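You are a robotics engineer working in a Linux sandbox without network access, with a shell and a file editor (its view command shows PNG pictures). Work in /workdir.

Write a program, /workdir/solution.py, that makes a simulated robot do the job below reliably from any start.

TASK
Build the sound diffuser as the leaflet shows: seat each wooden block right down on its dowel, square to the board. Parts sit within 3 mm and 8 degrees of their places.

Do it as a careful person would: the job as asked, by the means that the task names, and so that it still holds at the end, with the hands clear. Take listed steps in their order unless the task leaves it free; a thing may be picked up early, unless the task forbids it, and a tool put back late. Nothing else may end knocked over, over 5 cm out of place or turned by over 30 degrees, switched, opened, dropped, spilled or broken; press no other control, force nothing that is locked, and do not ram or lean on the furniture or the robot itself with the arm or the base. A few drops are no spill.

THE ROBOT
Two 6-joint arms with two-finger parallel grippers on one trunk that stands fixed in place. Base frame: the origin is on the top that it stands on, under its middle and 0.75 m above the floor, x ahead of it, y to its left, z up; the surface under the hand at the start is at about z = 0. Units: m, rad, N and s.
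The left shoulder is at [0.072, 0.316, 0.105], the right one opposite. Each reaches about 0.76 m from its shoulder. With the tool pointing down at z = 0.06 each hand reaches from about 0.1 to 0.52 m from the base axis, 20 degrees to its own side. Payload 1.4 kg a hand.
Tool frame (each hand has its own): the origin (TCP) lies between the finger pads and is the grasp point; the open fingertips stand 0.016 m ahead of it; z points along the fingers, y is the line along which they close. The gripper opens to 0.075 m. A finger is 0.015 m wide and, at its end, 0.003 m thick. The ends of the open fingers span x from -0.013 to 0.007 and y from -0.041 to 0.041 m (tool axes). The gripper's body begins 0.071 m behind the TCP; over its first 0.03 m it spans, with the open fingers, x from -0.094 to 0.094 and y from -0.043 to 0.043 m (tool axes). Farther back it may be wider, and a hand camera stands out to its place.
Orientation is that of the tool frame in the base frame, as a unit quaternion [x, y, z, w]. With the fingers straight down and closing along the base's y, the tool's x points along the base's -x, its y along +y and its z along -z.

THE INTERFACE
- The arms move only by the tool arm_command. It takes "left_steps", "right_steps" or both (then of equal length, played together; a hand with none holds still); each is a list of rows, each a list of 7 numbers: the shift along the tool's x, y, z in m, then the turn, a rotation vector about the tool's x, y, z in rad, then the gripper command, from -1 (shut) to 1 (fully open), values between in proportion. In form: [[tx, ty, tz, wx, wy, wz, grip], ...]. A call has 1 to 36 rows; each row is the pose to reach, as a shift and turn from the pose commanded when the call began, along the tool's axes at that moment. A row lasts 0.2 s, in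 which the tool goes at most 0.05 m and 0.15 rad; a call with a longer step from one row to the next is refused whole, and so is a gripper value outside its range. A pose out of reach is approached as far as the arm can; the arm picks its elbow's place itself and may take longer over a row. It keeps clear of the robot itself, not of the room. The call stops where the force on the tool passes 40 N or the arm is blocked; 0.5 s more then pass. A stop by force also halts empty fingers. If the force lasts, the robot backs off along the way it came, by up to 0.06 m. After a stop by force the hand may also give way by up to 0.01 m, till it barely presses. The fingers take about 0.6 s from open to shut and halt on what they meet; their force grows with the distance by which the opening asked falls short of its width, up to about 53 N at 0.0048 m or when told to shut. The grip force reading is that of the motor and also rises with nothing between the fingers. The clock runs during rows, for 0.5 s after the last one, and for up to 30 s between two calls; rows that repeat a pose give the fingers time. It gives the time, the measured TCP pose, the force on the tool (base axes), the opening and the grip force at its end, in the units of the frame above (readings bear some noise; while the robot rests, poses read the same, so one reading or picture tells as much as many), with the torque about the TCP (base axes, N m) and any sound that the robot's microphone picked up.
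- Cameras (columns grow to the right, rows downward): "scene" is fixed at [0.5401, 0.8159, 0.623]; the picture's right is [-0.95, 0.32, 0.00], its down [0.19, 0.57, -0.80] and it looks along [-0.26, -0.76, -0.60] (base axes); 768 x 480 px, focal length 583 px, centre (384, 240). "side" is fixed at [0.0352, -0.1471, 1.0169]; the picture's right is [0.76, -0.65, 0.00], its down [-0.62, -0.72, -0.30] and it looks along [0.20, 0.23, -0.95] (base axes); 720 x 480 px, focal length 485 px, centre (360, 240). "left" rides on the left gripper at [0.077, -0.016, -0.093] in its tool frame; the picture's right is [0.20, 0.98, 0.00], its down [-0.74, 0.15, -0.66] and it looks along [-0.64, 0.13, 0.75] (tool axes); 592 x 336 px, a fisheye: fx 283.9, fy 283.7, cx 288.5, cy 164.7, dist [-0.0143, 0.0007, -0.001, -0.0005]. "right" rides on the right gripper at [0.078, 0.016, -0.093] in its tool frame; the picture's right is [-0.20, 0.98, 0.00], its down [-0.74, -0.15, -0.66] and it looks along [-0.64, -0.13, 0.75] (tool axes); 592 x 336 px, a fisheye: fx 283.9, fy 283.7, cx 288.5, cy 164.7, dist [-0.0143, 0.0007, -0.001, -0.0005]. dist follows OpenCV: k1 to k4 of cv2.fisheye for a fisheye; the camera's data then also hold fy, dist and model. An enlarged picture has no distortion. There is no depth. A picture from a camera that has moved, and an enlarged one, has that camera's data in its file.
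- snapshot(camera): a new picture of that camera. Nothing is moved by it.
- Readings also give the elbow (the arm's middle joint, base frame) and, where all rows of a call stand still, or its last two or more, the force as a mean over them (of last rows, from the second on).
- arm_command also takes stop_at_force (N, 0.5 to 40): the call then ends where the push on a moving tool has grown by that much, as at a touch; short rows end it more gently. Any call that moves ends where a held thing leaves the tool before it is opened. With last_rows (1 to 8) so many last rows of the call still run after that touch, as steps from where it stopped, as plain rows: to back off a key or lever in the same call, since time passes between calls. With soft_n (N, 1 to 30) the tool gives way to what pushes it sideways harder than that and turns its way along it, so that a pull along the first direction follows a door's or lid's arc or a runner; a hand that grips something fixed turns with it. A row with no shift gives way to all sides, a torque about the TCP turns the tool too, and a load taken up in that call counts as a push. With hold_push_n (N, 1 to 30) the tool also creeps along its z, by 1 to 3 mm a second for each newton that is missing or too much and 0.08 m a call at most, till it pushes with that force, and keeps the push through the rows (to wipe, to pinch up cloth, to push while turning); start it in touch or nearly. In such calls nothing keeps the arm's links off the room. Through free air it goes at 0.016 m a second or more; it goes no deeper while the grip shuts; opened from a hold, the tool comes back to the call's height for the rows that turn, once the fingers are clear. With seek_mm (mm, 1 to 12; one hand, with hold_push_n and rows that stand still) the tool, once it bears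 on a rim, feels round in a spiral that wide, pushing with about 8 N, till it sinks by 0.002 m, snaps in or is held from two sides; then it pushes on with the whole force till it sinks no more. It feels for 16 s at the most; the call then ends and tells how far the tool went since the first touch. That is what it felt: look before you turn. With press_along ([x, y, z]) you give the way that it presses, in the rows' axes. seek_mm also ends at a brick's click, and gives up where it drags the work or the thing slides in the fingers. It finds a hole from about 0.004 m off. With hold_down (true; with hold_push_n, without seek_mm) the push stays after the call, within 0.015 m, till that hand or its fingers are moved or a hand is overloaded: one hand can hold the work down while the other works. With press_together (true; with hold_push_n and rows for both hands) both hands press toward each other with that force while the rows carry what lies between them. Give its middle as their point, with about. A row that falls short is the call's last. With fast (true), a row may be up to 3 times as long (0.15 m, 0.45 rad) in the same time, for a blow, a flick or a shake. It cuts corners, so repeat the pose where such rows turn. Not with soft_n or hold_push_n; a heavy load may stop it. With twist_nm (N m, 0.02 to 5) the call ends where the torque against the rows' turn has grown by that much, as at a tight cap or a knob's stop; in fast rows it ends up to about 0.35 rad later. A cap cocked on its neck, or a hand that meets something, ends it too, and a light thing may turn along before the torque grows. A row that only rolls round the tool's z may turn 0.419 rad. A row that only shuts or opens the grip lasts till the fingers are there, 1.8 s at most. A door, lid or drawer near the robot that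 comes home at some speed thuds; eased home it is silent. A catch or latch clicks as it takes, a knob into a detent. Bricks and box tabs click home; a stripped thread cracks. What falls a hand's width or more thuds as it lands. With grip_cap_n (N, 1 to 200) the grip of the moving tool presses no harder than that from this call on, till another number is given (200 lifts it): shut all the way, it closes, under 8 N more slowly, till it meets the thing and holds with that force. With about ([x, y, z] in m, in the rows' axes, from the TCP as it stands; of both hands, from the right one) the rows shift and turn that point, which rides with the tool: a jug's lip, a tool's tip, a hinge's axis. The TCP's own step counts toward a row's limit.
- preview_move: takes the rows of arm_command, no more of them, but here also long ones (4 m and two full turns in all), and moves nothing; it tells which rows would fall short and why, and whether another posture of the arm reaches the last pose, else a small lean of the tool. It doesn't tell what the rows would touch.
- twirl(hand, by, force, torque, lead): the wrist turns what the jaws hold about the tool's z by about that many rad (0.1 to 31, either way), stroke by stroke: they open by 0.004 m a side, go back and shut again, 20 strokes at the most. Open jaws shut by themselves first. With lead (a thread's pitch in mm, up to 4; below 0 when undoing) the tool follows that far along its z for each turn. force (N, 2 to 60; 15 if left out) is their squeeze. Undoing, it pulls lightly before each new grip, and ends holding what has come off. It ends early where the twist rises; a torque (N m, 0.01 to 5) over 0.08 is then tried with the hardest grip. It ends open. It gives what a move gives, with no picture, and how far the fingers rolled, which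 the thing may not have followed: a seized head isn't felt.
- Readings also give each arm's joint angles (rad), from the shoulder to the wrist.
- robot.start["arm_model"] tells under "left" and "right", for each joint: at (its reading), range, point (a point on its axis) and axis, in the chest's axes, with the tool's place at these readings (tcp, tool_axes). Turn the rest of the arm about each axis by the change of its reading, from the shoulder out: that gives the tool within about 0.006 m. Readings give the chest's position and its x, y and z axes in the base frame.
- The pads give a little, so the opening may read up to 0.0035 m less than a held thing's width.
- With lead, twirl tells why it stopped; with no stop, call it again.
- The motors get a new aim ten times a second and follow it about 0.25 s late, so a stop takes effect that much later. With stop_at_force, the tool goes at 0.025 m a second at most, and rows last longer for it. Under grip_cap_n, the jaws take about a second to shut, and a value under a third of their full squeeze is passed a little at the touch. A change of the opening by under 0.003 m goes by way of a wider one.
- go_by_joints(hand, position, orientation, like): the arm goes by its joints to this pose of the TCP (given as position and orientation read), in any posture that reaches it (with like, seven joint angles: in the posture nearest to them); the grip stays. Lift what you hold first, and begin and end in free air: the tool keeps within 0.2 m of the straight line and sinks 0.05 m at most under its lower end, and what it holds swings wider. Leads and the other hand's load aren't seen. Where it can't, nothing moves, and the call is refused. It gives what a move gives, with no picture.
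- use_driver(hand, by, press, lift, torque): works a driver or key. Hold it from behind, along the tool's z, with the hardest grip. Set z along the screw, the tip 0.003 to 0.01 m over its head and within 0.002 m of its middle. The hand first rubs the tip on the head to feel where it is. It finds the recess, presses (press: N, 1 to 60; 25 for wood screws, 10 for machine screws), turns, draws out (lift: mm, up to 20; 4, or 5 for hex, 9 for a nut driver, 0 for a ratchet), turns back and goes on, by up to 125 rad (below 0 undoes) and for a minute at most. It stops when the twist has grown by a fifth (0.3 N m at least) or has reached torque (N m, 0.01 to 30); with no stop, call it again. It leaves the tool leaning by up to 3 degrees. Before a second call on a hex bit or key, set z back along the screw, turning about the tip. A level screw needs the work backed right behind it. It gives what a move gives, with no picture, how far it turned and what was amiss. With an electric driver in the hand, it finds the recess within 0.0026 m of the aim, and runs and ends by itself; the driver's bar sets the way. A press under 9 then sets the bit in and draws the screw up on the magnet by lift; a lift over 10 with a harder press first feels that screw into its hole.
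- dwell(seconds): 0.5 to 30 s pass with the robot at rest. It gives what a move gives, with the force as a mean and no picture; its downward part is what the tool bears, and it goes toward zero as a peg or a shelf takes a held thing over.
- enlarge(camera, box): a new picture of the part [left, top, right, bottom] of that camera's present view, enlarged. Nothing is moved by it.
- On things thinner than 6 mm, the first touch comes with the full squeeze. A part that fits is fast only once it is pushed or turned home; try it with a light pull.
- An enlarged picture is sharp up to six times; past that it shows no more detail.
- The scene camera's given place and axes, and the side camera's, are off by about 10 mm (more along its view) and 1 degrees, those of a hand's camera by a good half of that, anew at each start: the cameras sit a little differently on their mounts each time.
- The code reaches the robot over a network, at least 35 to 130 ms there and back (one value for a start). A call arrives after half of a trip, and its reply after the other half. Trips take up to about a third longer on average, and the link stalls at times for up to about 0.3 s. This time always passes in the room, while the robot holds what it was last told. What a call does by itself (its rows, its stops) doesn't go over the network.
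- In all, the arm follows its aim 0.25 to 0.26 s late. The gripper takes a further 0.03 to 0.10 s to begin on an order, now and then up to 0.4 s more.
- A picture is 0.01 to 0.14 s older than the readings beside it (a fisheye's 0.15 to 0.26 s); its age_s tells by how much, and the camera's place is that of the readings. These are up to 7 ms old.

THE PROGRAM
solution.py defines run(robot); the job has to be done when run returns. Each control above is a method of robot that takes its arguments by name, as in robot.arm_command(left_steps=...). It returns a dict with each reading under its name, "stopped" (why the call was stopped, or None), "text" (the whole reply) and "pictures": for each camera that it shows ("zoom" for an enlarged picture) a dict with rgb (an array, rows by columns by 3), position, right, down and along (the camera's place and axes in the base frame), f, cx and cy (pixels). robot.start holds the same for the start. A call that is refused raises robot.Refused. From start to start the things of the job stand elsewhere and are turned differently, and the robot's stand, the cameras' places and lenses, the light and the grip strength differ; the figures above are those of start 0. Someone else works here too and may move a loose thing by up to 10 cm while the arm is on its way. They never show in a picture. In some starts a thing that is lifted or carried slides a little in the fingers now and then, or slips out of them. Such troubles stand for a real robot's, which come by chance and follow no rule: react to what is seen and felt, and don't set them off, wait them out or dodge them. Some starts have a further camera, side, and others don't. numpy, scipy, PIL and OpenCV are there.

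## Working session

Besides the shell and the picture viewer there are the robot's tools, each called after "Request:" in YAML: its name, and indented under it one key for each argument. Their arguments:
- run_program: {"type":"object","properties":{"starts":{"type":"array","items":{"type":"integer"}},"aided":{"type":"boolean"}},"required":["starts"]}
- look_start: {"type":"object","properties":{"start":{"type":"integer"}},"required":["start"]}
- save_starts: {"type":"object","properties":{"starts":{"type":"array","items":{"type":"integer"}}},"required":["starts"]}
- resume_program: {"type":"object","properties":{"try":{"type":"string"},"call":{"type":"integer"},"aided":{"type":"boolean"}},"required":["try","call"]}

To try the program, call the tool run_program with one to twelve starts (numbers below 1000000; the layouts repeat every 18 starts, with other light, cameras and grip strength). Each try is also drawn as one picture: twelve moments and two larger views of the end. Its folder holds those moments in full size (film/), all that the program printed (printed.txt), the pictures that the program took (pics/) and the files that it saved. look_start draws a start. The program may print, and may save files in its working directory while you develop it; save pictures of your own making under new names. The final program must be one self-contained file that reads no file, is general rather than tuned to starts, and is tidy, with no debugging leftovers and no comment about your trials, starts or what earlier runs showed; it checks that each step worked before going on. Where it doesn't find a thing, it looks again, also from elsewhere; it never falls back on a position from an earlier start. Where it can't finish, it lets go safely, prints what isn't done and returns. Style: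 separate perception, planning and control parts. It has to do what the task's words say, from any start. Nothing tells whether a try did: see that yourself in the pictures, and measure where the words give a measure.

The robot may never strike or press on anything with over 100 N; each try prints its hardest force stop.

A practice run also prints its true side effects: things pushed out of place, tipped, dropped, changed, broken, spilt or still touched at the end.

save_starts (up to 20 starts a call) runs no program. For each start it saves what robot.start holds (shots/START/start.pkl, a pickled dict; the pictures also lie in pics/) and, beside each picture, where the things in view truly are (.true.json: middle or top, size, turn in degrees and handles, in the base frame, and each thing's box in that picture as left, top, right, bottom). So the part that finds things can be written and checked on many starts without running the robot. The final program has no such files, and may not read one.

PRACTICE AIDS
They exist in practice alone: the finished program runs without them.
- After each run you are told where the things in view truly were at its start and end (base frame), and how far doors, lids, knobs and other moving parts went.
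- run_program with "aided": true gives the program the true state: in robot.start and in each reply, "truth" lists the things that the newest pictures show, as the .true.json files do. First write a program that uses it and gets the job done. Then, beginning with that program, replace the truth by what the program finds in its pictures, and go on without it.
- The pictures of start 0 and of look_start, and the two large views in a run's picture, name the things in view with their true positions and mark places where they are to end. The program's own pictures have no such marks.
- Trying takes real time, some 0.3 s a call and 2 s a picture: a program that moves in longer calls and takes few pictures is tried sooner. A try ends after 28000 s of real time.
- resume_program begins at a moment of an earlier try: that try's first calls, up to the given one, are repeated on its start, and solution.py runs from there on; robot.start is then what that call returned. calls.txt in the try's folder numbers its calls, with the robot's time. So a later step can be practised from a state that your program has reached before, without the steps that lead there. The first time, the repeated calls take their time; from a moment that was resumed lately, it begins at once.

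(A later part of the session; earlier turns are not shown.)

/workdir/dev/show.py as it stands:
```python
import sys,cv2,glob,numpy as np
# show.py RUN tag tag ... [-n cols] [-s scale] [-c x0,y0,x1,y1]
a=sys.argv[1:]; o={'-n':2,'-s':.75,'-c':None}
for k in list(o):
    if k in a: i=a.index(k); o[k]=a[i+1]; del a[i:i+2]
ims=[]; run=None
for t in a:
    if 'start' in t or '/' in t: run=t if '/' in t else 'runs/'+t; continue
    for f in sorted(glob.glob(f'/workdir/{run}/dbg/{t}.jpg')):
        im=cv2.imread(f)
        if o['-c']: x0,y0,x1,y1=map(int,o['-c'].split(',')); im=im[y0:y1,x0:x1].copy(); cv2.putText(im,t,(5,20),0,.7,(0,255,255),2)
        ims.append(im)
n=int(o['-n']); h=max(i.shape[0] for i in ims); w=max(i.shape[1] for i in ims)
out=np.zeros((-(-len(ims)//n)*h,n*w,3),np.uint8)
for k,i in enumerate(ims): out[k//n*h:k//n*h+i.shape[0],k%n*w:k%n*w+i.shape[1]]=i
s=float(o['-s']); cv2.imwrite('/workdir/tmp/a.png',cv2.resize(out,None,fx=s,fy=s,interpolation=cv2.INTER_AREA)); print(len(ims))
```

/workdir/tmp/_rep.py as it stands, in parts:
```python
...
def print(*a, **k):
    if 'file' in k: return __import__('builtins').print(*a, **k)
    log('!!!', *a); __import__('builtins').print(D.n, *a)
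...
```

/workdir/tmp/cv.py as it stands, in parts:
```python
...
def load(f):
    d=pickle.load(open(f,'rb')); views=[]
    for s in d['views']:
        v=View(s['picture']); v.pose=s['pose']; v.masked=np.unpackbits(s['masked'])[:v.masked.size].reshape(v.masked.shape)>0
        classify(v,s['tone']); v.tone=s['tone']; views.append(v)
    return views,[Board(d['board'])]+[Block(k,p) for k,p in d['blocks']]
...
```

```bash
cd /workdir; cat parts/15_arm_model.py; sed -n 268,345p runs/026_start31/log.txt | sed 's/np.float64//g' | cut -c1-250
```

```text
# ======================================================================================
# The arms as models: joints, shape, and how the true tool differs from the one that is read
# ======================================================================================


class Linkage:
    """The six joints of one arm: a turret, three joints in an upright plane, a swivel and a roll."""

    MOVING = [0, 1, 3, 4, 5, 6]

    def __init__(self, model, chest):
        self.rest = np.array(model["at"])[self.MOVING]
        self.limits = np.array(model["range"])[self.MOVING]
        self.points = carry(chest, np.array(model["point"])[self.MOVING])
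        self.axes = unit(np.array(model["axis"])[self.MOVING] @ chest[:3, :3].T)
        self.tool = chest @ frame_of(model["tool_axes"], model["tcp"])
        wrist = self.points[5] + self.axes[5] * ((self.points[4] - self.points[5]) @ self.axes[5])
        self.wrist = carry(inverse(self.tool), wrist)
        self.base = self.points[0, :2]
        self.shoulder = np.array([norm(self.points[1, :2] - self.base), self.points[1, 2]])
        self.links = np.linalg.norm(np.diff([*self.points[1:4], wrist], axis=0), axis=1)
        at_rest = self.bends(self.tool)
        self.signs = np.sign(self.bends(self.forward(self.rest + 0.01)[0][0]) - at_rest)
        self.zeros = self.rest - self.signs * at_rest

    def forward(self, angles):
        """For each row of angles: the tool's pose, and a point on each joint's axis and that axis."""
        moved = frame(position=np.zeros((len(np.atleast_2d(angles)), 3)))
        points, axes = [], []
        for point, axis, change in zip(self.points, self.axes, np.atleast_2d(angles - self.rest).T):
            points.append(moved[:, :3, :3] @ point + moved[:, :3, 3])
            axes.append(moved[:, :3, :3] @ axis)
            rotation = turn(np.outer(change, axis))
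            moved = moved @ frame(rotation, point - rotation @ point)
        return moved @ self.tool, np.stack(points, 1), np.stack(axes, 1)

    def bends(self, tools):
        """The joints' geometric angles; the elbow's is zero where the tool is out of reach."""
        upper, fore, hand = self.links
        x, y, z = (tools[..., :3, k] for k in range(3))
        wrist = tools[..., :3, 3] + tools[..., :3, :3] @ self.wrist
        away = wrist[..., :2] - self.base
        turret = np.arctan2(away[..., 1], away[..., 0])
        cos, sin = np.cos(turret), np.sin(turret)
        pitch = np.arctan2(z[..., 0] * cos + z[..., 1] * sin, z[..., 2]) % (2 * np.pi)
        swivel = np.arcsin(np.clip(z[..., 1] * cos - z[..., 0] * sin, -1, 1))
        out = np.linalg.norm(away, axis=-1) - hand * np.sin(pitch) - self.shoulder[0]
        up = wrist[..., 2] - hand * np.cos(pitch) - self.shoulder[1]
        elbow = np.arccos(np.clip((out ** 2 + up ** 2 - upper ** 2 - fore ** 2) / (2 * upper * fore), -1, 1))
        shoulder = np.arctan2(out, up) - np.arctan2(fore * np.sin(elbow), upper + fore * np.cos(elbow))
        pivot = np.stack([np.cos(pitch) * cos, np.cos(pitch) * sin, -np.sin(pitch)], -1)
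        roll = np.arctan2((pivot * y).sum(-1), (pivot * x).sum(-1))
        return np.stack([turret, shoulder, elbow, pitch - shoulder - elbow, swivel, roll], -1)

    def solve(self, tools):
        return self.bends(tools) * self.signs + self.zeros

    def slack(self, angles):
        """How many radians a posture is from the nearest end of a joint, or from a stretched elbow."""
        ends = np.minimum(angles - self.limits[:, 0], self.limits[:, 1] - angles).min(-1)
        bends = (angles - self.zeros) * self.signs
        return np.minimum(ends, np.minimum((bends[..., 2] - 0.3) / 2, 1.2 - np.abs(bends[..., 4])))


def gripper_balls(opening, side):
    """Balls (x, y, z, radius) in the tool frame that cover the fingers, the gripper and its camera."""
    balls = []
    for z in (0.014, 0.008, 0.0, -0.01, -0.022, -0.036, -0.052, -0.068):
        radius = np.interp(z, (-0.07, -0.04, -0.012, TIP), (0.031, 0.019, 0.0074, 0.004)) / 2
        ends = -0.004 - 0.95 * (TIP - z) + radius, 0.0065 - radius
        for x in np.linspace(*ends, 2 + int((ends[1] - ends[0]) / (0.008 + 1.5 * radius))):
            balls += [(x, sign * (opening / 2 + radius), z, radius) for sign in (-1, 1)]
        if radius > 0.005:  # the finger's outer ridge
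            balls += [(0.002, sign * (opening / 2 + 2 * radius - 0.004), z, 0.004) for sign in (-1, 1)]
    balls += [(x, sign * (opening / 2 + y), z, 0.008) for sign in (-1, 1) for y in (0.008, 0.02)
              for x, z in ((-0.057, -0.045), (-0.072, -0.051), (-0.088, -0.055))]  # where the fingers flare out
    balls += [(x, y, -0.087, 0.017) for x in (-0.078, -0.05, -0.023, 0.004) for y in (-0.04, -0.014, 0.014, 0.04)]
    balls += [(x, -0.01 * side, -0.12, 0.014) for x in (0.01, 0.035, 0.06)]
    balls += [(0.089, -0.017 * side, -0.112, 0.027), (-0.044, 0, -0.13, 0.042), (-0.044, 0, -0.18, 0.06)]
    return np.array(balls)


def balls_along(starts, ends, count, radius):
    points = starts[:, None] + np.linspace(0, 1, count)[:, None] * (ends - starts)[:, None]
    return np.concatenate([points, np.full(points.shape[:2] + (1,), radius)], -1)


class Calibration:
    """Learns from located pictures where the tool truly is when the joints read given angles.

    The difference is put down to offsets and sag of the joints, to the place of the arm's base and of
    the camera, and to a small remainder that holds only near the last picture.
    """

    SPREADS = np.r_[np.radians([1.2, 1.2, 1.2, 3, 3, 3]), np.radians([2, 2, 3, 3]),
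                    [0.01] * 3, np.radians([1] * 3), [0.0015] * 3, np.radians([0.7] * 3),
                    [0.0008] * 3, np.radians([0.2] * 3)]
    PICTURE_NOISE = doubt(0.0003, 0.08)

    def __init__(self, linkage):
        self.linkage = linkage
        self.causes = np.zeros(len(self.SPREADS))
        self.covariance = np.diag(self.SPREADS ** 2)
        self.last_angles = linkage.rest

    def effects(self, angles):
        """For each row of angles: the tool's twist for a unit of each cause."""
        tools, points, axes = self.linkage.forward(angles)
        tcp = tools[:, None, :3, 3]
        base_axes, tool_axes = np.broadcast_to(np.eye(3), (len(tools), 3, 3)), transposed(tools[:, :3, :3])

        def slide(along):
            return np.concatenate([along, 0 * along], -1)

        def swing(about, at):
            return np.concatenate([np.cross(about, tcp - at), about], -1)

        joints = swing(axes, points)
        sag = joints[:, 1:5] * joints[:, 1:5, 2:3]
        return transposed(np.concatenate([joints, sag, slide(base_axes), swing(base_axes, points[:, :1]),
                                          slide(tool_axes), swing(tool_axes, tcp),
                                          slide(base_axes), swing(base_axes, tcp)], 1))

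    def error(self, angles):
        return (self.effects(angles) @ self.causes).reshape(np.shape(angles))

    def true(self, read):
        return nudged(read, self.error(self.linkage.solve(read)))

    def read(self, true):
        """What has to be read for the tool to be truly there."""
        read = true
        for _ in range(3):
            read = nudged(true, -self.error(self.linkage.solve(read)))
        return read

    def arrive(self, angles):
        """Let the remainder fade with the way from the last picture, and give the tool's covariance."""
        kept = np.exp(-norm(angles - self.last_angles) / 0.8 - 0.05)
        fade = np.r_[np.ones(len(self.causes) - 6), [kept] * 6]
        self.causes *= fade
        self.covariance = self.covariance * np.outer(fade, fade) + np.diag((1 - fade ** 2) * self.SPREADS ** 2)
        self.last_angles = angles
        effects = self.effects(angles)[0]
        return effects @ self.covariance @ effects.T + self.PICTURE_NOISE

    def learn(self, before, after, twist):
        """Take in that a picture moved the tool by this twist and narrowed its covariance."""
        gain = self.covariance @ self.effects(self.last_angles)[0].T @ np.linalg.inv(before)
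        self.causes += gain @ twist
        self.covariance -= gain @ (before - after) @ gain.T
[710 1672s] look l ok moved [ 0.1  0.4  0.7  0.1  0.  -0. ]  
[711 1674s] !!! the left hand did not get to the short block: out of reach
[711 1674s] === TAKE right short [159.8 151.2  -0. ] [  0.   -0.  -31.1] tilt 18  to (1, 1) strain 0.1 heading 1
[719 1699s] look r ok moved [ 0.9  0.1 -0.1 -0.1 -0.1  0.1]  
[721 1701s] look r ok moved [-1.3  0.5 -0.4 -0.   0.   0.2]  
[723 1704s] look r ok moved [-0.4  0.2  0.1  0.1 -0.   0. ]  
[726 1706s]    load True 47 0.68 change [ 0.3  0.5  0.3 -0.1  0.   0.2] vs plan [-0.2  0.5 -0.2 -0.2  0.4  0. ]
[726 1706s] look r ok moved [ 0.3 -0.1 -0.1 -0.1 -0.  -0. ] short [159.8 152.5  -0.3] [  0.2  -0.1 -31.3] 
[727 1708s] --- seat [array([ 0. ,  0. , 35.7]), array([ 0. ,  0. , 20.7]), array([ 0. ,  0. , 20.7])]
[729 1713s]    truth short wooden block [342.  57.  73.] yaw 90.0 tilt 2
[729 1713s]    truth short wooden block [319.  55.  42.] yaw 88.0 tilt 33
[730 1713s]    load True 47 0.85 change [ 0.2 -0.  -0.  -0.  -0.   0.1] vs plan [ 0.   0.5 -0.2 -0.2  0.4  0.1]
[730 1713s] look r ok moved [-0.6  1.   0.5  0.2  0.2 -0.1] short@(1, 1) [ 2.2  6.6 39.2] [-0.6 -1.6 -0.3] 
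[733 1718s] !!! the short block met something on its way in
[735 1720s]    load True 49 0.82 change [-0.  -0.2 -0.   0.   0.   0. ] vs plan [-0.   0.3 -0.2 -0.2  0.4  0.1]
[735 1720s] look r ok moved [ 1.3 -1.  -0.  -0.2 -0.1 -0.2] short@(1, 1) [-5.8 -9.9 41.1] [1.8 2.3 0.3] 
[737 1724s]    truth short wooden block [138.  17.  41.] yaw 149.0 tilt 1
[738 1724s]    truth short wooden block [299.  50.  33.] yaw 99.0 tilt 0
[738 1724s]    load True 48 0.71 change [ 0.1  0.2  0.   0.  -0.  -0.1] vs plan [ 0.1  0.4 -0.2 -0.2  0.4  0. ]
[738 1724s] look r ok moved [-0.  -0.3 -0.9  0.  -0.1  0.1] short [138.5  10.1  26.8] [  0.5   0.3 -30.9] lost:['longest']
[744 1732s] look r ok moved [-0.2  0.1 -0.2  0.   0.1  0. ]  lost:['longest']
[746 1732s] === TAKE left short [139.    9.5  -0. ] [  0.    0.  -31.4] tilt 18  to (1, 1) strain 0.1 heading 1
[753 1752s] look l ok moved [ 0.3  1.1 -0.1  0.1 -0.   0.2]  
[755 1754s] look l ok moved [-0.1 -0.1  0.1  0.  -0.  -0.1]  
[757 1757s] look l ok moved [ 0.   0.   0.  -0.1 -0.   0. ]  
[759 1758s]    load True 53 0.85 change [-0.2 -0.1 -0.   0.1 -0.  -0. ] vs plan [-0.9 -0.1  0.3  0.3 -0.1  0.4]
[759 1758s] look l ok moved [ 0.  -0.  -0.2  0.  -0.  -0. ] short [139.1   9.5   0.1] [  0.1  -0.  -30.8] 
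[760 1761s] --- seat [array([ 0. ,  0. , 35.7]), array([ 0. ,  0. , 20.7]), array([ 0. ,  0. , 20.7])]
[763 1769s]    truth short wooden block [338.  49.  70.] yaw -90.0 tilt 0
[764 1769s]    load True 53 0.79 change [-0.1  0.1  0.1  0.1  0.  -0.1] vs plan [-1.  -0.   0.4  0.4 -0.1  0.3]
[764 1769s] look l ok moved [-1.6 -0.9  0.3 -0.1  0.1 -0.4] short@(1, 1) [-0.9 -0.3 36.8] [-0.1  0.3  0.1] 
[765 1771s]    cmd l 6 [ 2.9  1.  16.2 -0.5 -0.1 -0.1] {'stop_at_force': 15} F [-0.5  1.1  1.8] w 39.1 stopped in row 6 (left hand): the force on the tool changed by as much as was asked; the commanded pose now lies on the row's line, as far along as
[765 1771s] !!! the short block met something on its way in
[767 1773s]    load True 52 0.96 change [ 0.3 -0.2 -0.8  0.   3.8 -0. ] vs plan [-0.7 -0.2 -0.3  0.4  3.7  0.2]
[767 1773s] look l ok moved [ 0.5  0.4 -0.2  0.  -0.   0.1] short@(1, 1) [-2.4 -0.4 51.4] [ 3.9  0.5 -0.2] 
[769 1777s]    truth short wooden block [230. 111.  73.] yaw -157.0 tilt 9
[771 1781s]    load True 52 0.88 change [ 0.2 -0.  -0.1  0.  -0.  -0.1] vs plan [-0.5 -0.3 -0.4  0.4  3.7  0.1]
[771 1781s] look l ok moved [ 0.7  0.4 -0.2  0.1 -0.1  0.3] short [160.1 130.7  25.7] [ -0.2  -0.4 -31. ] 
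[777 1789s] look l ok moved [-0.8 -0.  -0.   0.1 -0.1 -0.2]  
[777 1789s] === TAKE right short [159.7 130.1  -0. ] [  0.    0.  -30.7] tilt 18  to (2, 2) strain 0.1 heading 91
[784 1812s] look r ok moved [ 0.8  0.6  0.4  0.1 -0.1  0. ]  
[786 1814s] look r ok moved [-1.2  0.4  0.   0.  -0.   0.1]  
[788 1816s] look r ok moved [-0.1  0.1 -0.   0.  -0.1  0.1]  
[790 1818s]    load True 49 0.67 change [ 0.2  0.1  0.3 -0.   0.  -0. ] vs plan [ 0.3  0.1  0.9  0.1 -0.2  0.2]
[790 1818s] look r ok moved [ 0.2 -0.  -0.1 -0.   0.  -0.1] short [160.1 130.3  -0.3] [  0.    0.  -31.5] 
[791 1820s] --- seat [array([ 0. ,  0. , 35.7]), array([ 0. ,  0. , 20.7]), array([ 0. ,  0. , 20.7])]
[793 1824s]    truth short wooden block [299.   8.  71.] yaw -180.0 tilt 0
[794 1824s]    load True 49 0.90 change [ 0.3 -0.  -0.   0.1 -0.  -0.2] vs plan [ 0.5  0.   0.8  0.3 -0.2  0.1]
[794 1824s] look r ok moved [-0.4  0.4  0.2 -0.   0.  -0.1] short@(2, 2) [-0.1 -1.1 37.3] [-0.1  0.1 -0.1] 
[795 1826s]    cmd r 6 [ 3.9 -1.  16.4 -0.1 -0.2 -0.2] {'stop_at_force': 15} F [-3.9 -5.2  0.8] w 39.1 stopped in row 5 (right hand): the force on the tool changed by as much as was asked; the commanded pose now lies on the row's line, as far along a
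[795 1826s] !!! the short block met something on its way in
[797 1828s]    load True 49 0.92 change [-0.1  0.1  0.  -0.1  0.   0.1] vs plan [ 0.5  0.1  0.8  0.2 -0.2  0.2]
[797 1828s] look r ok moved [ 0.7 -0.6  0.1  0.   0.  -0.1] short@(2, 2) [-1.7  2.3 53. ] [ 0.3 -0.6 -0.1] 
[799 1831s]    truth short wooden block [141.  14.  41.] yaw 150.0 tilt 0
[800 1831s]    load True 49 0.73 change [ 0.1  0.2  0.   0.   0.  -0.1] vs plan [ 0.5  0.3  0.9  0.2 -0.2  0.1]
[800 1831s] look r ok moved [ 0.3 -0.8 -0.2 -0.1  0.1  0. ] short [140.9   8.5  25.1] [ -0.2   0.5 -30.7] lost:['longest']
[807 1840s] look r ok moved [ 0.   0.2 -0.3 -0.   0.  -0. ]  lost:['longest']
[810 1840s] look r ok moved [ 0.   0.1 -0.  -0.   0.   0. ]  lost:['longest']
[814 1850s] look r ok moved [-0.9  0.1  0.1  0.1  0.2  0.1]  lost:['longest']
[817 1853s] look r ok moved [ 0.8 -0.7  1.   0.  -0.2 -0. ]  lost:['longest']
[820 1856s] look r ok moved [ 0.1 -0.1 -0.3 -0.  -0.  -0.1]  lost:['longest']
[824 1862s] find_strayed short 6 views 15s None
[824 1862s] find_strayed longest 6 views 10s (array([ 397.8, -131.9,   52.5]), [-0.0, -0.0, 1.0], 'rests', True, [(0.09), (0.63), (0.45), (0.47), (0.6), -0.0], [0.0, 0.56, 0.48, 0.0, 0.96, 0.0])
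[824 1862s] === TAKE left short [139.2   9.9  -0. ] [  0.    0.  -30.8] tilt 18  to (2, 2) strain 0.1 heading -89
[828 1897s] look l ok moved [ 1.1  0.4  0.2 -0.1 -0.   0.1]  
[830 1900s] look l ok moved [-0.1 -0.1  0.   0.1  0.   0. ]  
[832 1902s] look l ok moved [ 0.   0.   0.2 -0.   0.1 -0. ]  
[834 1904s]    load True 54 0.87 change [ 0.4 -0.1  0.1  0.  -0.  -0.2] vs plan [ 0.8 -0.1  0.7  0.   0.2  0.3]
[834 1904s] look l ok moved [-0.5 -0.2 -0.1 -0.  -0.  -0.1] short [139.3  10.6  -0.2] [  0.   -0.  -30.6] 
[835 1906s] --- seat [array([ 0. ,  0. , 35.7]), array([ 0. ,  0. , 20.7]), array([ 0. ,  0. , 20.7])]
[838 1909s]    load True 54 0.94 change [-0.1  0.1  0.   0.1 -0.  -0. ] vs plan [0.8 0.  0.7 0.1 0.2 0.3]
[838 1909s] look l ok moved [-0.8 -0.6  0.2  0.  -0.1  0.1] short@(2, 2) [-0.9 -0.8 36.8] [ 0.1  0.  -0.6] 
[845 1918s]    load False 54 0.19 change [0. 0. 0. 0. 0. 0.] vs plan [0.8 0.  0.7 0.1 0.2 0.3]
[845 1918s] look l ok moved [-0.5 -2.1  1.3 -0.4 -0.  -0.1] short@(2, 2) [ 0.6 -2.7 20.6] [ 0.   0.9 -0. ] 
[851 1924s]    load False 54 0.11 change [0. 0. 0. 0. 0. 0.] vs plan [0.8 0.  0.7 0.1 0.2 0.3]
[851 1924s] look l ok moved [ 0.2 -1.2  0.6 -0.3 -0.   0. ] short@(2, 2) [ 0.8 -1.5 20.6] [-0.   0.3  0.1] 
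[857 1930s]    load False 54 0.09 change [0. 0. 0. 0. 0. 0.] vs plan [0.8 0.  0.7 0.1 0.2 0.3]
[857 1930s] look l ok moved [ 0.1 -0.8  0.2 -0.2 -0.   0. ] short@(2, 2) [-0.  -1.1 20.4] [-0.1  0.2  0. ] 
```

```bash
cd /workdir; cat > tmp/look.py <<'E'
import pickle,sys,numpy as np
np.set_printoptions(precision=3,suppress=True,linewidth=200)
start,rec=pickle.load(open(f'/workdir/runs/{sys.argv[1]}/rec.pkl','rb'))
for n in map(int,sys.argv[2:]):
    name,k,r=rec[n-1]; print('-----',n,name,{a:(len(b) if 'steps' in a else b) for a,b in k.items()}); print(r['text'][:900])
E
python3 tmp/look.py 026_start31 63 76 88 711 | grep -v "^right_\(force\|torque\|grip\)\|^left_\(force\|torque\|grip\)\|chest" | cut -c1-420; sed -n 245,257p runs/026_start31/log.txt | sed 's/np.float64//g' | cut -c1-420; python3 dev/show.py 026_start31 'f685_*' -n 3 -s .45
```

```text
----- 63 arm_command {'left_steps': 5, 'stop_at_force': 15}
time: 155.9
left_position: [0.0803, 0.1529, 0.0533]
left_orientation: [0.974, 0.037, -0.222, -0.008]
left_joint angles: [1.232, -0.368, 0.0, 2.405, 1.264, 1.148, -1.868]
left_elbow: [0.0348, 0.371, 0.351]
left hand out of reach, approached as far as the arm can: row 1 (row 1: the arm would meet the robot's body; short by 0.008 m and 0.0 rad)
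right_position: [0.1867, -0.4557, 0.2492]
right_orientation: [0.414, 0.861, -0.127, 0.265]
right_joint angles: [-0.885, -0.511, 0.0, 1.747, 1.311, 1.576, 0.01]
right_elbow: [-0.0091, -0.2149, 0.3352]
left joints allow a turn about the tool's z of: [0.0, -3.316]
----- 76 arm_command {'right_steps': 17}
time: 184.3
left_position: [0.1848, 0.4577, 0.2517]
left_orientation: [-0.414, 0.861, 0.129, 0.266]
left_joint angles: [-0.901, -0.51, 0.0, 1.735, 1.316, 1.569, -0.005]
left_elbow: [-0.0069, 0.215, 0.336]
right_position: [0.0713, 0.132, 0.0797]
right_orientation: [-0.021, 0.996, -0.02, 0.086]
right_joint angles: [1.511, 0.703, 0.0, 1.033, 1.429, 1.745, 1.471]
right_elbow: [0.0708, -0.109, 0.3058]
right hand out of reach, approached as far as the arm can: row 16 (row 16: the arm would meet the other arm; short by 0.003 m and 0.0 rad)
right joints allow a turn about the tool's z of: [0.524, 0.0]
the right forearm leant on something, up to 10 N
----- 88 arm_command {'left_steps': 5, 'stop_at_force': 15}
time: 209.0
left_position: [0.0637, 0.1429, 0.0349]
left_orientation: [-0.037, 0.995, -0.007, 0.091]
left_joint angles: [1.463, -0.442, 0.0, 2.506, 1.049, 1.752, 1.536]
left_elbow: [0.0501, 0.392, 0.3441]
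left hand out of reach, approached as far as the arm can: row 3 (row 3: the arm would meet the robot's body; short by 0.003 m and 0.0 rad)
right_position: [0.1859, -0.4525, 0.2493]
right_orientation: [0.409, 0.863, -0.128, 0.267]
right_joint angles: [-0.876, -0.525, 0.0, 1.754, 1.312, 1.578, 0.005]
right_elbow: [-0.012, -0.2139, 0.3331]
left joints allow a turn about the tool's z of: [0.0, 0.0]
----- 711 arm_command {'left_steps': 4, 'stop_at_force': 15}
time: 1673.8
left_position: [0.0829, 0.1535, 0.0597]
left_orientation: [0.974, 0.039, -0.225, -0.005]
left_joint angles: [1.204, -0.374, 0.0, 2.381, 1.299, 1.145, -1.892]
left_elbow: [0.0329, 0.3711, 0.3507]
left hand out of reach, approached as far as the arm can: row 2 (row 2: the arm would meet the robot's body; short by 0.005 m and 0.0 rad)
right_position: [0.183, -0.4564, 0.2487]
right_orientation: [0.417, 0.861, -0.126, 0.264]
right_joint angles: [-0.909, -0.515, 0.0, 1.747, 1.316, 1.564, -0.003]
right_elbow: [-0.008, -0.2131, 0.335]
left joints allow a turn about the tool's z of: [0.0, -3.316]
[658 1552s] look l ok moved [ 0.1  0.3 -0.3  0.  -0.   0.1]  lost:['short']
[661 1554s] look l ok moved [ 0.1 -0.  -0.   0.  -0.   0. ]  lost:['short']
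[664 1558s] look l ok moved [ 0.2  0.1  0.4  0.   0.1 -0.1]  lost:['short']
[669 1565s] find_strayed short 5 views 11s None
[670 1565s] look r UNLOCATED moved [-0.1 -0.2  0.4  0.1  0.1  0.1]  lost:['short']
[674 1585s] look r ok moved [ 0.5 -0.3 -0.2  0.1 -0.  -0.1]  lost:['short']
[678 1593s] look r ok moved [-1.4  1.2  0.3 -0.   0.1  0.2]  lost:['short']
[681 1598s] look r ok moved [ 0.9 -1.1  0.3 -0.1 -0.1 -0.2]  lost:['short']
[685 1604s] find_strayed short 8 views 21s (array([321.3,  21.7,  40.9]), [0.18, -0.42, -0.89], 'rests', np.False_, [(0.7), (0.55), (0.35), (0.38), (0.49), (0.45), (0.58), (0.09)], [-0.62, -0.53, -0.57, 0.0, 0.0, 0.0, -0.96, 0.0])
[685 1604s]    way up short 0.62 FLIPPED
[685 1604s] find_strayed short 8 views 20s None
[685 1604s] @@@ closing [ 0. -1.  0.]
[685 1604s] === TAKE left short@(1, 2) [-17.7  10.5   9.6] [-9.6 24.3 18.6] tilt 23 FALLEN z [-0.18, 0.42, 0.89] goal z [0.0, 0.0, 1.0] to [160. 150.] strain 0.7 heading -120
8
```

View /workdir/tmp/a.png

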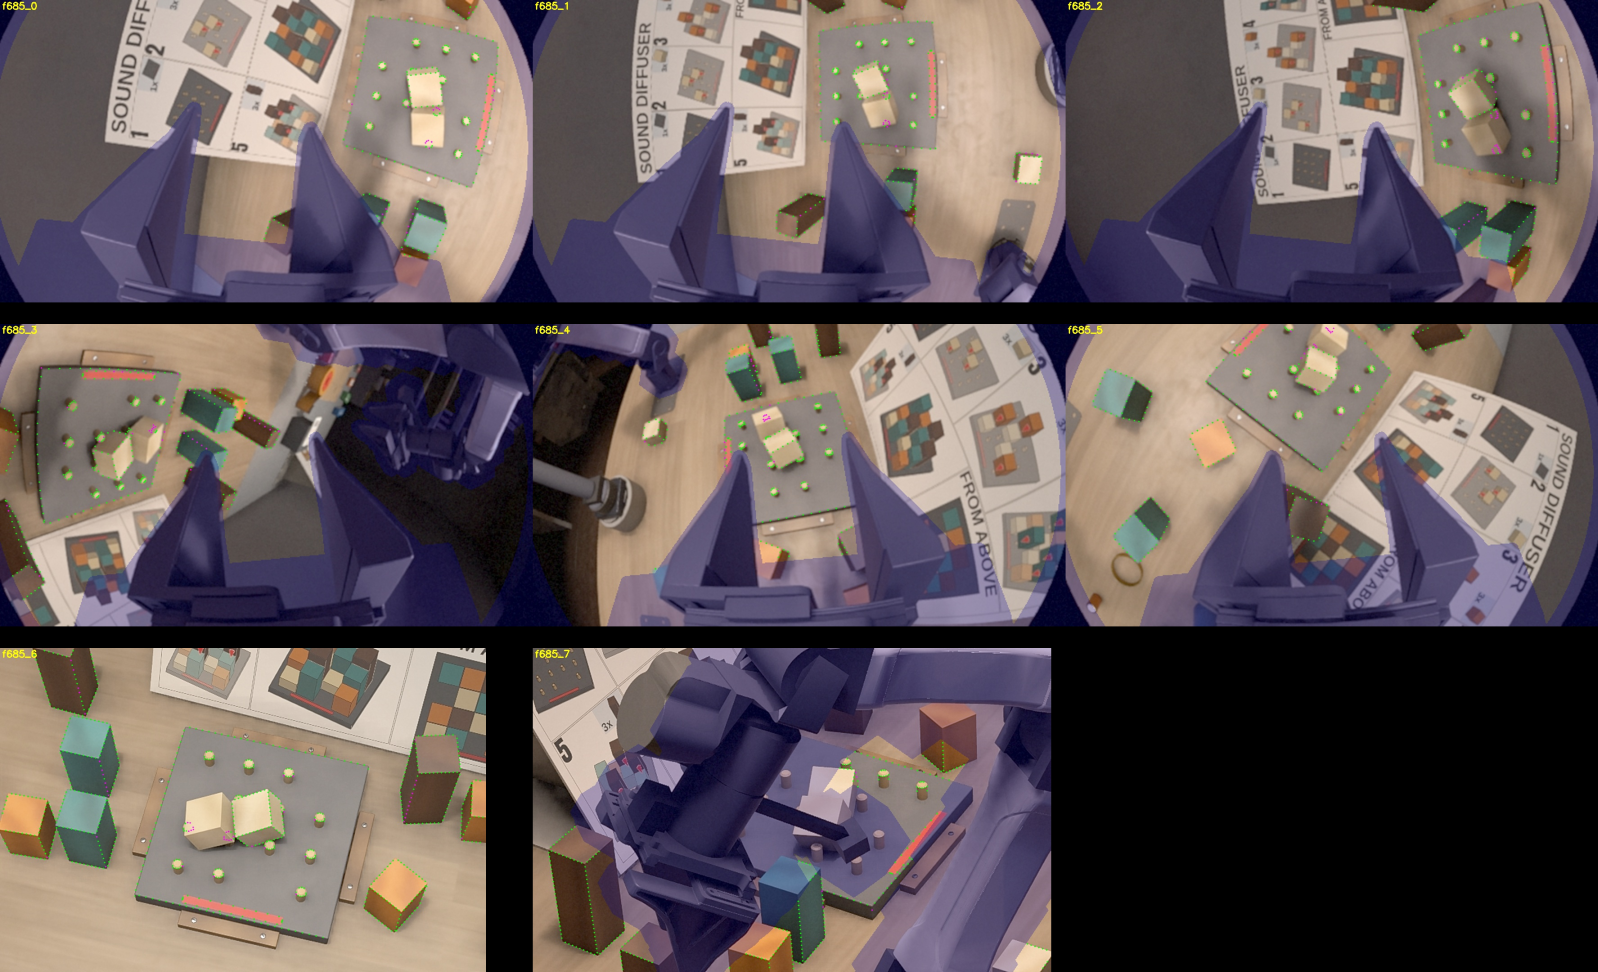

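```bash
cd /workdir; cat parts/30_finding.py
```

```text
# ======================================================================================
# Perception: finding the board, the blocks and the fingers
# ======================================================================================

# Brightness, red over green and green over blue, as logarithms and against the bare table:
# the usual value and its spread.
COLOURS = {"table": ((-0.05, 0.00, 0.00), (0.16, 0.030, 0.045)),
           "shade": ((-0.55, 0.02, 0.02), (0.28, 0.045, 0.060)),
           "paper": ((0.30, -0.11, -0.15), (0.25, 0.030, 0.035)),
           "board": ((-0.35, -0.16, -0.26), (0.28, 0.030, 0.040)),
           "strip": ((-0.25, 0.81, -0.15), (0.30, 0.150, 0.060)),
           "short top": ((0.42, -0.08, -0.02), (0.15, 0.050, 0.055)),
           "short side": ((-0.72, 0.07, 0.16), (0.28, 0.040, 0.080)),
           "medium top": ((-0.10, 0.32, 0.47), (0.20, 0.065, 0.160)),
           "medium side": ((-1.15, 0.47, 0.74), (0.33, 0.070, 0.180)),
           "long top": ((-0.25, -0.63, -0.24), (0.30, 0.120, 0.045)),
           "long side": ((-1.25, -0.55, -0.14), (0.30, 0.140, 0.080)),
           "longest top": ((-0.55, 0.14, -0.04), (0.20, 0.050, 0.050)),
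           "longest side": ((-1.55, 0.27, 0.14), (0.28, 0.060, 0.085))}
WORK_AREA = (-0.04, 0.68, -0.66, 0.70)
STANDING = doubt([0.01, 0.01, 1e-5], [1e-3, 1e-3, 10])


def table_grid(step, area=WORK_AREA):
    x, y = np.meshgrid(np.arange(area[0], area[1], step), np.arange(area[2], area[3], step), indexing="ij")
    return np.stack([x, y, np.zeros_like(x)], -1)


def tones(view):
    logs = np.log(cv2.GaussianBlur(np.float32(view.rgb), (0, 0), 0.8) + 4)
    return np.dstack([logs.mean(2), logs[..., 0] - logs[..., 1], logs[..., 1] - logs[..., 2]])


def table_tone(views):
    """The colour of the bare table to one camera."""
    found = [np.array([[4.7, 0.27, 0.3]])]
    for view in views:
        pixels = view.project(table_grid(0.01, (0.06, 0.48, -0.36, 0.40)))
        values = sample(tones(view), pixels[view.shows(pixels)])
        found.append(values[(np.abs(values - [4.8, 0.27, 0.33]) < [0.9, 0.17, 0.22]).all(1)])
    return np.median(np.vstack(found), axis=0)


def classify(view, table):
    """Give the view, for every material, a picture of how likely each pixel shows it (0 to 255)."""
    values = (tones(view) - table).astype(np.float32)
    odds = {}
    for name, (usual, spread) in COLOURS.items():
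        distance = (((values - np.float32(usual)) / np.float32(spread)) ** 2).sum(2)
        odds[name] = (1 + distance / 6) ** -4.5 / np.float32(np.prod(spread)) ** 0.5
    paper = odds.pop("paper")
    total = sum(odds.values()) + 0.03
    odds.update({kind: odds[kind + " top"] + odds[kind + " side"] for kind in LENGTHS})
    view.colours = {name: np.uint8(255 * odds[name] / total) for name in ("board", "strip", "short top", *LENGTHS)}
    glare = odds["short top"]  # the table looks as pale where the lamps shine back from it
    view.colours["table"] = np.uint8(255 * (odds["table"] + odds["shade"] + glare) / (total + paper))
    view.colours["dark"] = np.uint8(255 * np.clip(-0.6 - 2.5 * values[..., 0], 0, 1))


def likelihood(view, material, points):
    pixels = view.project(points)
    return sample(view.colours[material], pixels) / 255 * view.shows(pixels, 0)


def align(view, bodies, span, others=()):
    """Turn the view by up to `span` radians to where most of the bodies' edges meet the picture's."""
    logs = np.log(view.smooth + 15)
    gx, gy = cv2.Sobel(logs, -1, 1, 0) / 8, cv2.Sobel(logs, -1, 0, 1) / 8
    doubled = np.dstack([(gx * gx - gy * gy).sum(2), (2 * gx * gy).sum(2)])
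    size = np.linalg.norm(doubled, axis=2, keepdims=True) + 1e-9
    doubled *= np.minimum(np.sqrt(size), 0.08) / size
    for reach, count in ((span, 17), (span / 5, 9)):
        edges = Edges(view, bodies, others, spacing=10)
        if len(edges.owner) < 10:
            return
        points, _, normals = edges.seen()
        wanted = np.column_stack([normals[:, 0] ** 2 - normals[:, 1] ** 2, 2 * normals[:, 0] * normals[:, 1]])
        angles = np.linspace(-reach, reach, count)
        field = cv2.GaussianBlur(doubled, (0, 0), max(1.0, 0.6 * view.f * (angles[1] - angles[0])))
        turns = turn(list(itertools.product(angles, angles, angles[::2])))
        scores = [(sample(field, view.pixels(view.local(points) @ some)) * wanted).sum((1, 2))
                  for some in np.array_split(turns, 6)]
        view.pose = view.pose @ frame(turns[np.concatenate(scores).argmax()])


def find_board(view):
    """The board's pose by this view's own camera data; or None."""
    view.pose = view.given.copy()
    places = table_grid(0.006, (0.15, 0.58, -0.42, 0.45)).reshape(-1, 1, 3)
    ticks = np.arange(-2, 3) * PITCH
    ring = [[*xy, 0] for t in (-0.09, 0.09) for s in (-0.12, 0.12) for xy in ((s, t), (t, s))]
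    marks = (("board", 1.0, [[x, y, BOARD_TOP] for x in ticks for y in ticks]),
             ("board", -0.5, ring),
             ("strip", 0.3, [[STRIP[0] + 0.004, y, BOARD_TOP] for y in ticks[1:4]]),
             ("short top", 0.3, [[*xy, DOWEL_TOP] for xy in CELLS.values()]))
    scores = sum(weight * likelihood(view, material, places + points).mean(1) for material, weight, points in marks)
    for _ in range(3):
        place = places[scores.argmax()]
        if scores.max() < 0.25:
            break
        scores[np.linalg.norm(places - place, axis=2)[:, 0] < 0.03] = 0
        for yaw in (0.0, -0.2, 0.2):
            board = Board(upright(place[0], yaw))
            view.pose = view.given.copy()
            align(view, [board], 0.012 / norm(view.eye - place))
            edges = fit(view, [board], {board: doubt(0.02, 5)}, reaches=(12, 8, 6, 4, 2.5))
            board.pose, view.pose = view.given @ inverse(view.pose) @ board.pose, view.given.copy()
            count, share = edges.support()
            if count > 0.6 * edges.total[0] and share > 0.72 and lean_of(board.pose) < 0.17:
                return board.pose
    return None


def colour_share(view, block, others):
    """How much of the block's faces shows its colour, over the points that nothing hides."""
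    eye = carry(inverse(block.pose), view.eye)
    points, weights = [], []
    for axis, sign in itertools.product(range(3), (-1, 1)):
        facing = (sign * eye[axis] - block.half[axis]) / norm(eye)
        if facing > 0:
            face = np.array(list(itertools.product([sign], *[(-0.7, -0.25, 0.25, 0.7)] * 2)))
            points.append(np.roll(face, axis, axis=1) * block.half)
            weights.append(np.full(16, facing))
    if not points:
        return 0.0
    points, weights = carry(block.pose, np.vstack(points)), np.concatenate(weights)
    weights *= view.shows(view.project(points))
    for other in others:
        weights *= ~other.hides(view.eye, points)
    return float(likelihood(view, block.kind, points) @ weights / max(weights.sum(), 1e-6))


def outline_contrast(view, half, rotation, places):
    """For a box at each of many places: how much the colour changes across its edges."""
    eye = (view.eye - places.mean(0)) @ rotation
    points, tangents, _ = box_outline(half, eye, 0.014 / norm(eye)) @ rotation.T
    across = 0.003 * unit(np.cross(tangents, points + places.mean(0) - view.eye))
    sides = [view.project(places[:, None] + points + sign * across) for sign in (-1, 1)]
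    change = np.log((sample(view.smooth, sides[0]) + 12) / (sample(view.smooth, sides[1]) + 12))
    return (np.minimum(np.linalg.norm(change, axis=2), 0.45) * view.shows(sides[0])).mean(1) / 0.45


def block_guesses(view, kind, known):
    """Likely poses of a block of this kind standing on the table that the known bodies leave unexplained."""
    half = Block(kind, None).half
    places = table_grid(0.004).reshape(-1, 3) + UP * half[2]
    places = places[likelihood(view, kind, places + UP * half[2]) > 0.3]
    places = places[np.linalg.norm(places - view.eye, axis=1) < 0.003 * view.f]
    for body in known:
        places = places[~body.hides(view.eye, places + UP * half[2], 0.001)]
    probes = np.array([[x, y, half[2]] for x in (-0.011, 0.011) for y in (-0.011, 0.011)] + [[0, 0, 0]])
    colour = likelihood(view, kind, places[:, None] + probes).mean(1)
    places, colour = places[colour > 0.4], colour[colour > 0.4]
    guesses = []
    tiles = np.floor(places[:, :2] / 0.05) @ [1000, 1]
    for tile in np.unique(tiles):
        here = tiles == tile
        for rotation in turn(np.outer(np.radians(np.arange(0, 90, 9)), UP)):
            scores = outline_contrast(view, half, rotation, places[here]) * np.sqrt(colour[here])
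            guesses.append((scores.max(), frame(rotation, places[here][scores.argmax()])))
    return [(score, Block(kind, pose)) for score, pose in guesses if score > 0.33]


def evidence(view, block, others):
    """The share of the block's outline in sight, the share of that which is there, and its colour share."""
    edges = Edges(view, [block], others, spacing=4)
    if len(edges.owner) < 12:
        return 0.0, 0.0, 0.0
    edges.search(3)
    count, share = edges.support(tolerance=1.5)
    return count / edges.total[0], share, colour_share(view, block, others)


def credit(view, block, others):
    """How much a view speaks for a block, or against it."""
    in_sight, share, colour = evidence(view, block, others)
    return in_sight * (share + min(colour, 0.6) - 0.9) * min(1.0, view.f * WIDTH / norm(block.top - view.eye) / 30)


def table_round(view, block, others):
    """How much of what shows round a block is the table."""
    ways = np.linspace(0, 2 * np.pi, 24, endpoint=False)
    radius = norm((np.abs(block.pose[:3, :3]) @ block.half)[:2]) + 0.005
    points = block.pose[:3, 3] * [1, 1, 0] + radius * np.column_stack([np.cos(ways), np.sin(ways), 0 * ways])
    clear = view.shows(view.project(points))
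    for body in [block, *others]:
        clear &= ~body.hides(view.eye, points)
    return float(likelihood(view, "table", points)[clear].mean()) if clear.sum() > 3 else 1.0


def find_blocks(view, known, kinds=tuple(LENGTHS)):
    """The blocks standing on the table that a located view shows besides the known bodies."""
    guesses = sorted((guess for kind in kinds for guess in block_guesses(view, kind, known)),
                     key=lambda guess: -guess[0])
    found, tried = [], []
    for _, block in guesses:
        others = list(known) + found
        place = block.pose[:3, 3].copy()
        if (sum(kind == block.kind and norm(place - at) < 0.015 for kind, at in tried) >= 2
                or any(body.hides(view.eye, place[None] * [1, 1, 2], -0.002)[0] for body in others)):
            continue
        tried.append((block.kind, place))
        size = view.f * WIDTH / norm(place - view.eye)
        fit(view, [block], {block: STANDING}, others, (np.clip(size / 8, 3, 14), np.clip(size / 16, 3, 7), 2.5))
        in_sight, share, colour = evidence(view, block, others)
        if (in_sight > 0.55 and share > 0.7 and colour > 0.5 and table_round(view, block, others) > 0.3
                and not any(overlap(block, body) for body in others)):
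            found.append(block)
    return found


def overlap(block, body):
    return box_distance(*body.boxes[0], carry(block.pose, box_skin(block.half * 0.8))).min() < 0


def likeness(view, kind, poses, others, blur):
    """For a block at each of many poses: how well its edges and its colour agree with the picture, where
    nothing hides them, looking `blur` metres to each side of an edge."""
    half, axes = Block(kind, None).half, np.eye(3)
    marks = [(share * axes[along] + s * axes[along - 1] + t * axes[along - 2], axes[along], s * axes[along - 1],
              t * axes[along - 2])
             for along, s, t, share in itertools.product(range(3), (-1, 1), (-1, 1), (-0.55, 0.55))]
    corners, tangents, *faces = np.transpose(marks, (1, 0, 2))
    points, back = carry(poses, corners * half), transposed(poses[:, :3, :3])
    rays = unit(points - view.eye)
    facing = sum(((face @ back) * rays).sum(2) < 0 for face in faces)
    across = np.cross(tangents @ back, rays)
    weights = (facing > 0) * np.linalg.norm(across, axis=2) * (tangents @ half)
    across = unit(across) * np.sign((across * (sum(faces) @ back)).sum(2, keepdims=True))
    inside, outside = view.project(points - blur * across), view.project(points + blur * across)
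    weights *= view.shows(inside) & view.shows(outside)
    for other in others:
        weights[weights > 0] *= ~other.hides(view.eye, points[weights > 0])
    change = np.linalg.norm(np.log((sample(view.smooth, inside) + 12) / (sample(view.smooth, outside) + 12)), axis=2)
    within, without = (sample(view.colours[kind], pixels) / 255 for pixels in (inside, outside))
    sharp = np.tanh(change / 0.35) * (0.3 + 0.7 * within)
    scores = np.where(facing == 1, sharp + within - 0.5 * without - 0.7, 0.5 * (sharp + within + without) - 0.7)
    return (scores * weights).sum(1) / half.sum() / 6


def colour_votes(views, kind, known, grid):
    """For each place of a grid: how much the views show a colour of this kind there that no known block explains."""
    votes, counts = np.zeros(grid.shape[:3]), np.ones(grid.shape[:3])
    for view in views:
        clear = view.shows(view.project(grid))
        for body in known:
            beyond = 2.0 if getattr(body, "kind", None) == kind else 1.0
            clear[clear] = ~body.hides(view.eye, view.eye + beyond * (grid[clear] - view.eye))
        votes += clear * likelihood(view, kind, grid)
        counts += clear
    return ndimage.uniform_filter(votes / counts, 3)


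class Swarm:
    """Breeds poses for a block of some kind toward those that all the views bear out."""

    FLAT, FREE = np.array([0.6, 0.6, 0, 0, 0, 25]), np.repeat([0.6, 25], 3)  # how the offspring differ
    BLURS = 0.006, 0.005, 0.004, 0.003, 0.002, 0.0015

    def __init__(self, views, kind, known, area):
        self.views, self.kind, self.board, self.blocks = views, kind, known[0], known[1:]
        self.chance, self.length = np.random.default_rng(0), LENGTHS[kind]
        heights = np.arange(0.004, BOARD_TOP + self.length + WIDTH, 0.008)
        self.grid = table_grid(0.008, area)[:, :, None] + np.outer(heights, UP)
        self.votes = colour_votes(views, kind, known, self.grid)

    def rate(self, poses, blur):
        others = [block for block in self.blocks
                  if np.linalg.norm(poses[:, :2, 3] - block.pose[:2, 3], axis=1).min() < 0.15]
        return sum(likeness(view, self.kind, poses, others, blur) for view in self.views)

    def breed(self, poses, freedom, size):
        for blur, children in zip(self.BLURS, (16, 30, 60, 120, 240, size)):
            best = poses[np.argsort(-self.rate(poses, blur))[:size // children]]
            poses = np.repeat(best, size // len(best), 0)
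            poses = nudged(poses, self.chance.normal(size=(len(poses), 6)) * blur * freedom)
        return best[0]

    def flat_guesses(self):
        """The best few poses that stand, and that lie, on the table or on the board."""
        votes = self.votes[:, :, 1:5].max(2)
        likely = votes > 0.12
        for tilt, height in ((0.0, self.length / 2), (np.pi / 2, WIDTH / 2)) if likely.any() else ():
            count = min(30 * likely.sum(), 6000)
            places = self.chance.choice(self.grid[likely, 0], count, p=votes[likely] / votes[likely].sum())
            places += self.chance.uniform(-0.004, 0.004, places.shape)
            places[:, 2] = height + BOARD_TOP * (box_distance(*self.board.boxes[0], places) < 0)
            poses = frame(turn(np.outer(self.chance.uniform(0, np.pi, count), UP)) @ turn([0, tilt, 0]), places)
            scores = self.rate(poses, self.BLURS[0])
            for _ in range(4):
                near = (np.linalg.norm(places - places[scores.argmax()], axis=1) < 0.025) & np.isfinite(scores)
                if near.any():
                    yield self.breed(poses[near], self.FLAT, 300)
                scores[near] = -np.inf

    def free_guesses(self):
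        """The best pose of any attitude at each of the places with the most votes."""
        votes, places = self.votes.ravel().copy(), self.grid.reshape(-1, 3)
        for _ in range(3):
            if votes.max() < 0.2:
                return
            near = np.linalg.norm(places - places[votes.argmax()], axis=1) < 0.02 + self.length / 2
            middles = self.chance.choice(places[near & (votes > 0.7 * votes.max())], 6000)
            rotations = Rotation.from_quat(self.chance.normal(size=(6000, 4))).as_matrix()
            yield self.breed(frame(rotations, middles), self.FREE, 2400)
            votes[near] = 0


def find_strayed(views, kind, known, area):
    """A block of this kind in any attitude over an area, from located views; or None."""
    swarm = Swarm(views, kind, known, area)
    standing = [block.pose for view in views for block in find_blocks(view, known, [kind])]
    credits = {}
    for pose in [*standing, *swarm.flat_guesses(), *swarm.free_guesses()]:
        block = Block(kind, pose)
        block.doubt, block.way_up, block.proven = doubt(0.002, 3), 0.0, False
        for view in views:
            block.doubt = fit(view, [block], {block: block.doubt}, known, (4, 2.5)).doubts[block] + doubt(0.0004, 0.4)
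        if block.skin[:, 2].min() > -0.005 and not any(overlap(block, body) for body in known):
            credits[block] = sum(credit(view, block, known) for view in views)
    best = max(credits, key=credits.get, default=None)
    if best is None or credits[best] < 0.5:
        return None
    best.loosen(0.002, 3)
    in_sight, shares, _ = np.transpose([evidence(view, best, known) for view in views])
    return best if shares @ in_sight > 0.62 * in_sight.sum() else None


def hole_evidence(view, block, others):
    """How strongly a view says that the hole is at the block's foot (above zero) or at its top (below)."""
    eye = carry(inverse(block.pose), view.eye)
    end = np.sign(eye[2])
    size = view.f * 2 * DOWEL_RADIUS * (abs(eye[2]) - block.half[2]) / norm(eye) ** 2
    ways = np.linspace(0, 2 * np.pi, 12, endpoint=False)
    ring = np.column_stack([np.cos(ways), np.sin(ways), 0 * ways])
    points = carry(block.pose, np.vstack([0.0025 * ring, 0.009 * ring]) + end * block.half * UP)
    pixels = view.project(points)
    if size < 5 or not view.shows(pixels).all() or any(body.hides(view.eye, points).any() for body in others):
        return 0.0
    inner, outer = np.log(sample(view.smooth, pixels).mean(1) + 5).reshape(2, -1)
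    return -end * np.clip((np.percentile(outer - inner, 25) - 0.15) / 0.12, -1, 1) * min(size / 12, 1)


def find_slide(view, block, pinch, others):
    """Where a held block is now if it has slid between the pads, as it does mostly downward; else None."""
    down = unit(np.cross(pinch[:3, 1], np.cross(-UP, pinch[:3, 1])))
    edges = Edges(view, [block], others, spacing=8)
    points, _, normals = edges.seen()
    across = np.abs(edges.placed()[1] @ pinch[:3, 1]) > 0.7  # only such edges tell much about a slide
    weights = np.where(across, 1.0, 0.5)
    for other in others:
        weights *= ~other.hides(view.eye, points + 0.012 * down)
    if weights[across].sum() < 5:
        return None
    slides = np.array(list(itertools.product(np.arange(-8, 9) * 0.0007, np.arange(-5, 24) * 0.0007,
                                             np.radians(np.arange(-12, 13) * 0.8))))
    twists = slides @ block_diag([np.cross(down, pinch[:3, 1]), down], pinch[:3, 1])
    moves = nudged(pinch, twists) @ inverse(pinch)
    pixels = view.project(carry(moves, points))
    logs = np.log(view.smooth + 12)
    change = np.linalg.norm(sample(logs, pixels + 1.6 * normals) - sample(logs, pixels - 1.6 * normals), axis=2)
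    wooden = sample(np.maximum(view.colours[block.kind], view.colours["dark"]), pixels - 2.5 * normals) / 255
    contrast = np.where(view.shows(pixels), np.tanh(change / 0.35) * (0.3 + 0.7 * wooden) + 0.5 * (wooden - 1), 0.5)
    unusual = np.abs(slides[:, 0]) / 0.05 + np.maximum(-slides[:, 1], 0) / 0.05 + np.abs(slides[:, 2]) / 1.2
    scores = contrast @ weights / weights.sum() - unusual
    still = (np.abs(slides) < [0.001, 0.001, 0.02]).all(1)
    return moves[scores.argmax()] @ block.pose if scores.max() > scores[still].max() + 0.04 else None


class Fingers:
    """The outline of the two fingers as their hand's camera sees them, in the tool frame."""

    # x, y beyond half the opening, z
    OUTER = np.array([[0.0057, 0.0029, 0.0153], [0.0057, 0.0074, -0.0112], [0.0057, 0.0188, -0.0392]])
    INNER = np.array([[-0.0043, -0.0001, 0.0143], [-0.0333, 0.0008, -0.0192]])
    END = np.array([[0.0046, 0.0005, 0.0157], [0.0046, 0.0025, 0.0157]])
    ROOT = np.array([[0.0057, 0.033, -0.072], [0.0057, 0.002, -0.072], [-0.09, 0.033, -0.072], [-0.09, 0.002, -0.072]])

    def __init__(self, opening):
        self.opening, self.pose = opening, np.eye(4)

    def on_side(self, points, side):
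        return (points + [0, self.opening / 2, 0]) * [1, side, 1]

    def outline(self, eye, pixel):
        lines = ((self.OUTER[:2], 7), (self.OUTER[1:], 7), (self.INNER, 9), (self.END, 3))
        parts = []
        for side, (ends, count) in itertools.product((1, -1), lines):
            start, end = self.on_side(ends, side)
            parts += [[start + (end - start) * (k + 0.5) / count, unit(end - start), np.zeros(3)] for k in range(count)]
        return np.array(parts).transpose(1, 0, 2)

    def hides(self, eye, points, grow=0.0):
        return np.zeros(len(points), bool)

    def mask_in(self, view, mount, margin):
        """Leave the gripper out of its own camera's picture."""
        pieces = [self.on_side(np.vstack(rows), side) for side in (1, -1)
                  for rows in ((self.OUTER[:2], self.INNER, self.END), (self.OUTER[1:], self.INNER[1:], self.ROOT))]
        pieces.append(np.array(list(itertools.product((0.02, -0.1), (-0.06, 0.06), (-0.071, -0.16)))))
        view.mask([carry(inverse(mount), piece) for piece in pieces], margin * view.f / 0.11)


def find_mount(pictures, mount, opening):
    """The hand camera's true place in the tool frame, from pictures of the same part of its view; or None.

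    The fingers are the only dark thing that stays put, so the brightest of the pictures shows them best.
    """
    view = View({**pictures[0], "rgb": np.max([picture["rgb"] for picture in pictures], axis=0)})
    view.pose = mount
    fingers = Fingers(opening)
    points, tangents, _ = fingers.outline(None, None)
    pixels = view.project(points)
    inward = np.vstack([finger.mean(0) - finger for finger in np.split(pixels, 2)])
    normals = unit(view.project(points + 1e-4 * tangents) - pixels)[:, ::-1] * [1, -1]
    normals *= np.sign((normals * inward).sum(1))[:, None] * 0.0012 * view.f / 0.11
    steps = np.arange(-0.018, 0.0181, 0.0015)
    shifts = np.array(list(itertools.product(steps, repeat=3)))
    pixels = view.project(points + shifts[:, None])
    brightness = np.log(view.smooth.mean(2) + 10)
    contrast = np.clip(sample(brightness, pixels - normals) - sample(brightness, pixels + normals), -0.6, 0.6)
    fingers.pose = upright(shifts[contrast.mean(1).argmax()])
    edges = fit(view, [fingers], {fingers: doubt(0.005, 0.01)}, reaches=(4, 2.5))
    return shifted(mount, -fingers.pose[:3, 3]) if edges.support()[1] > 0.75 else None
```

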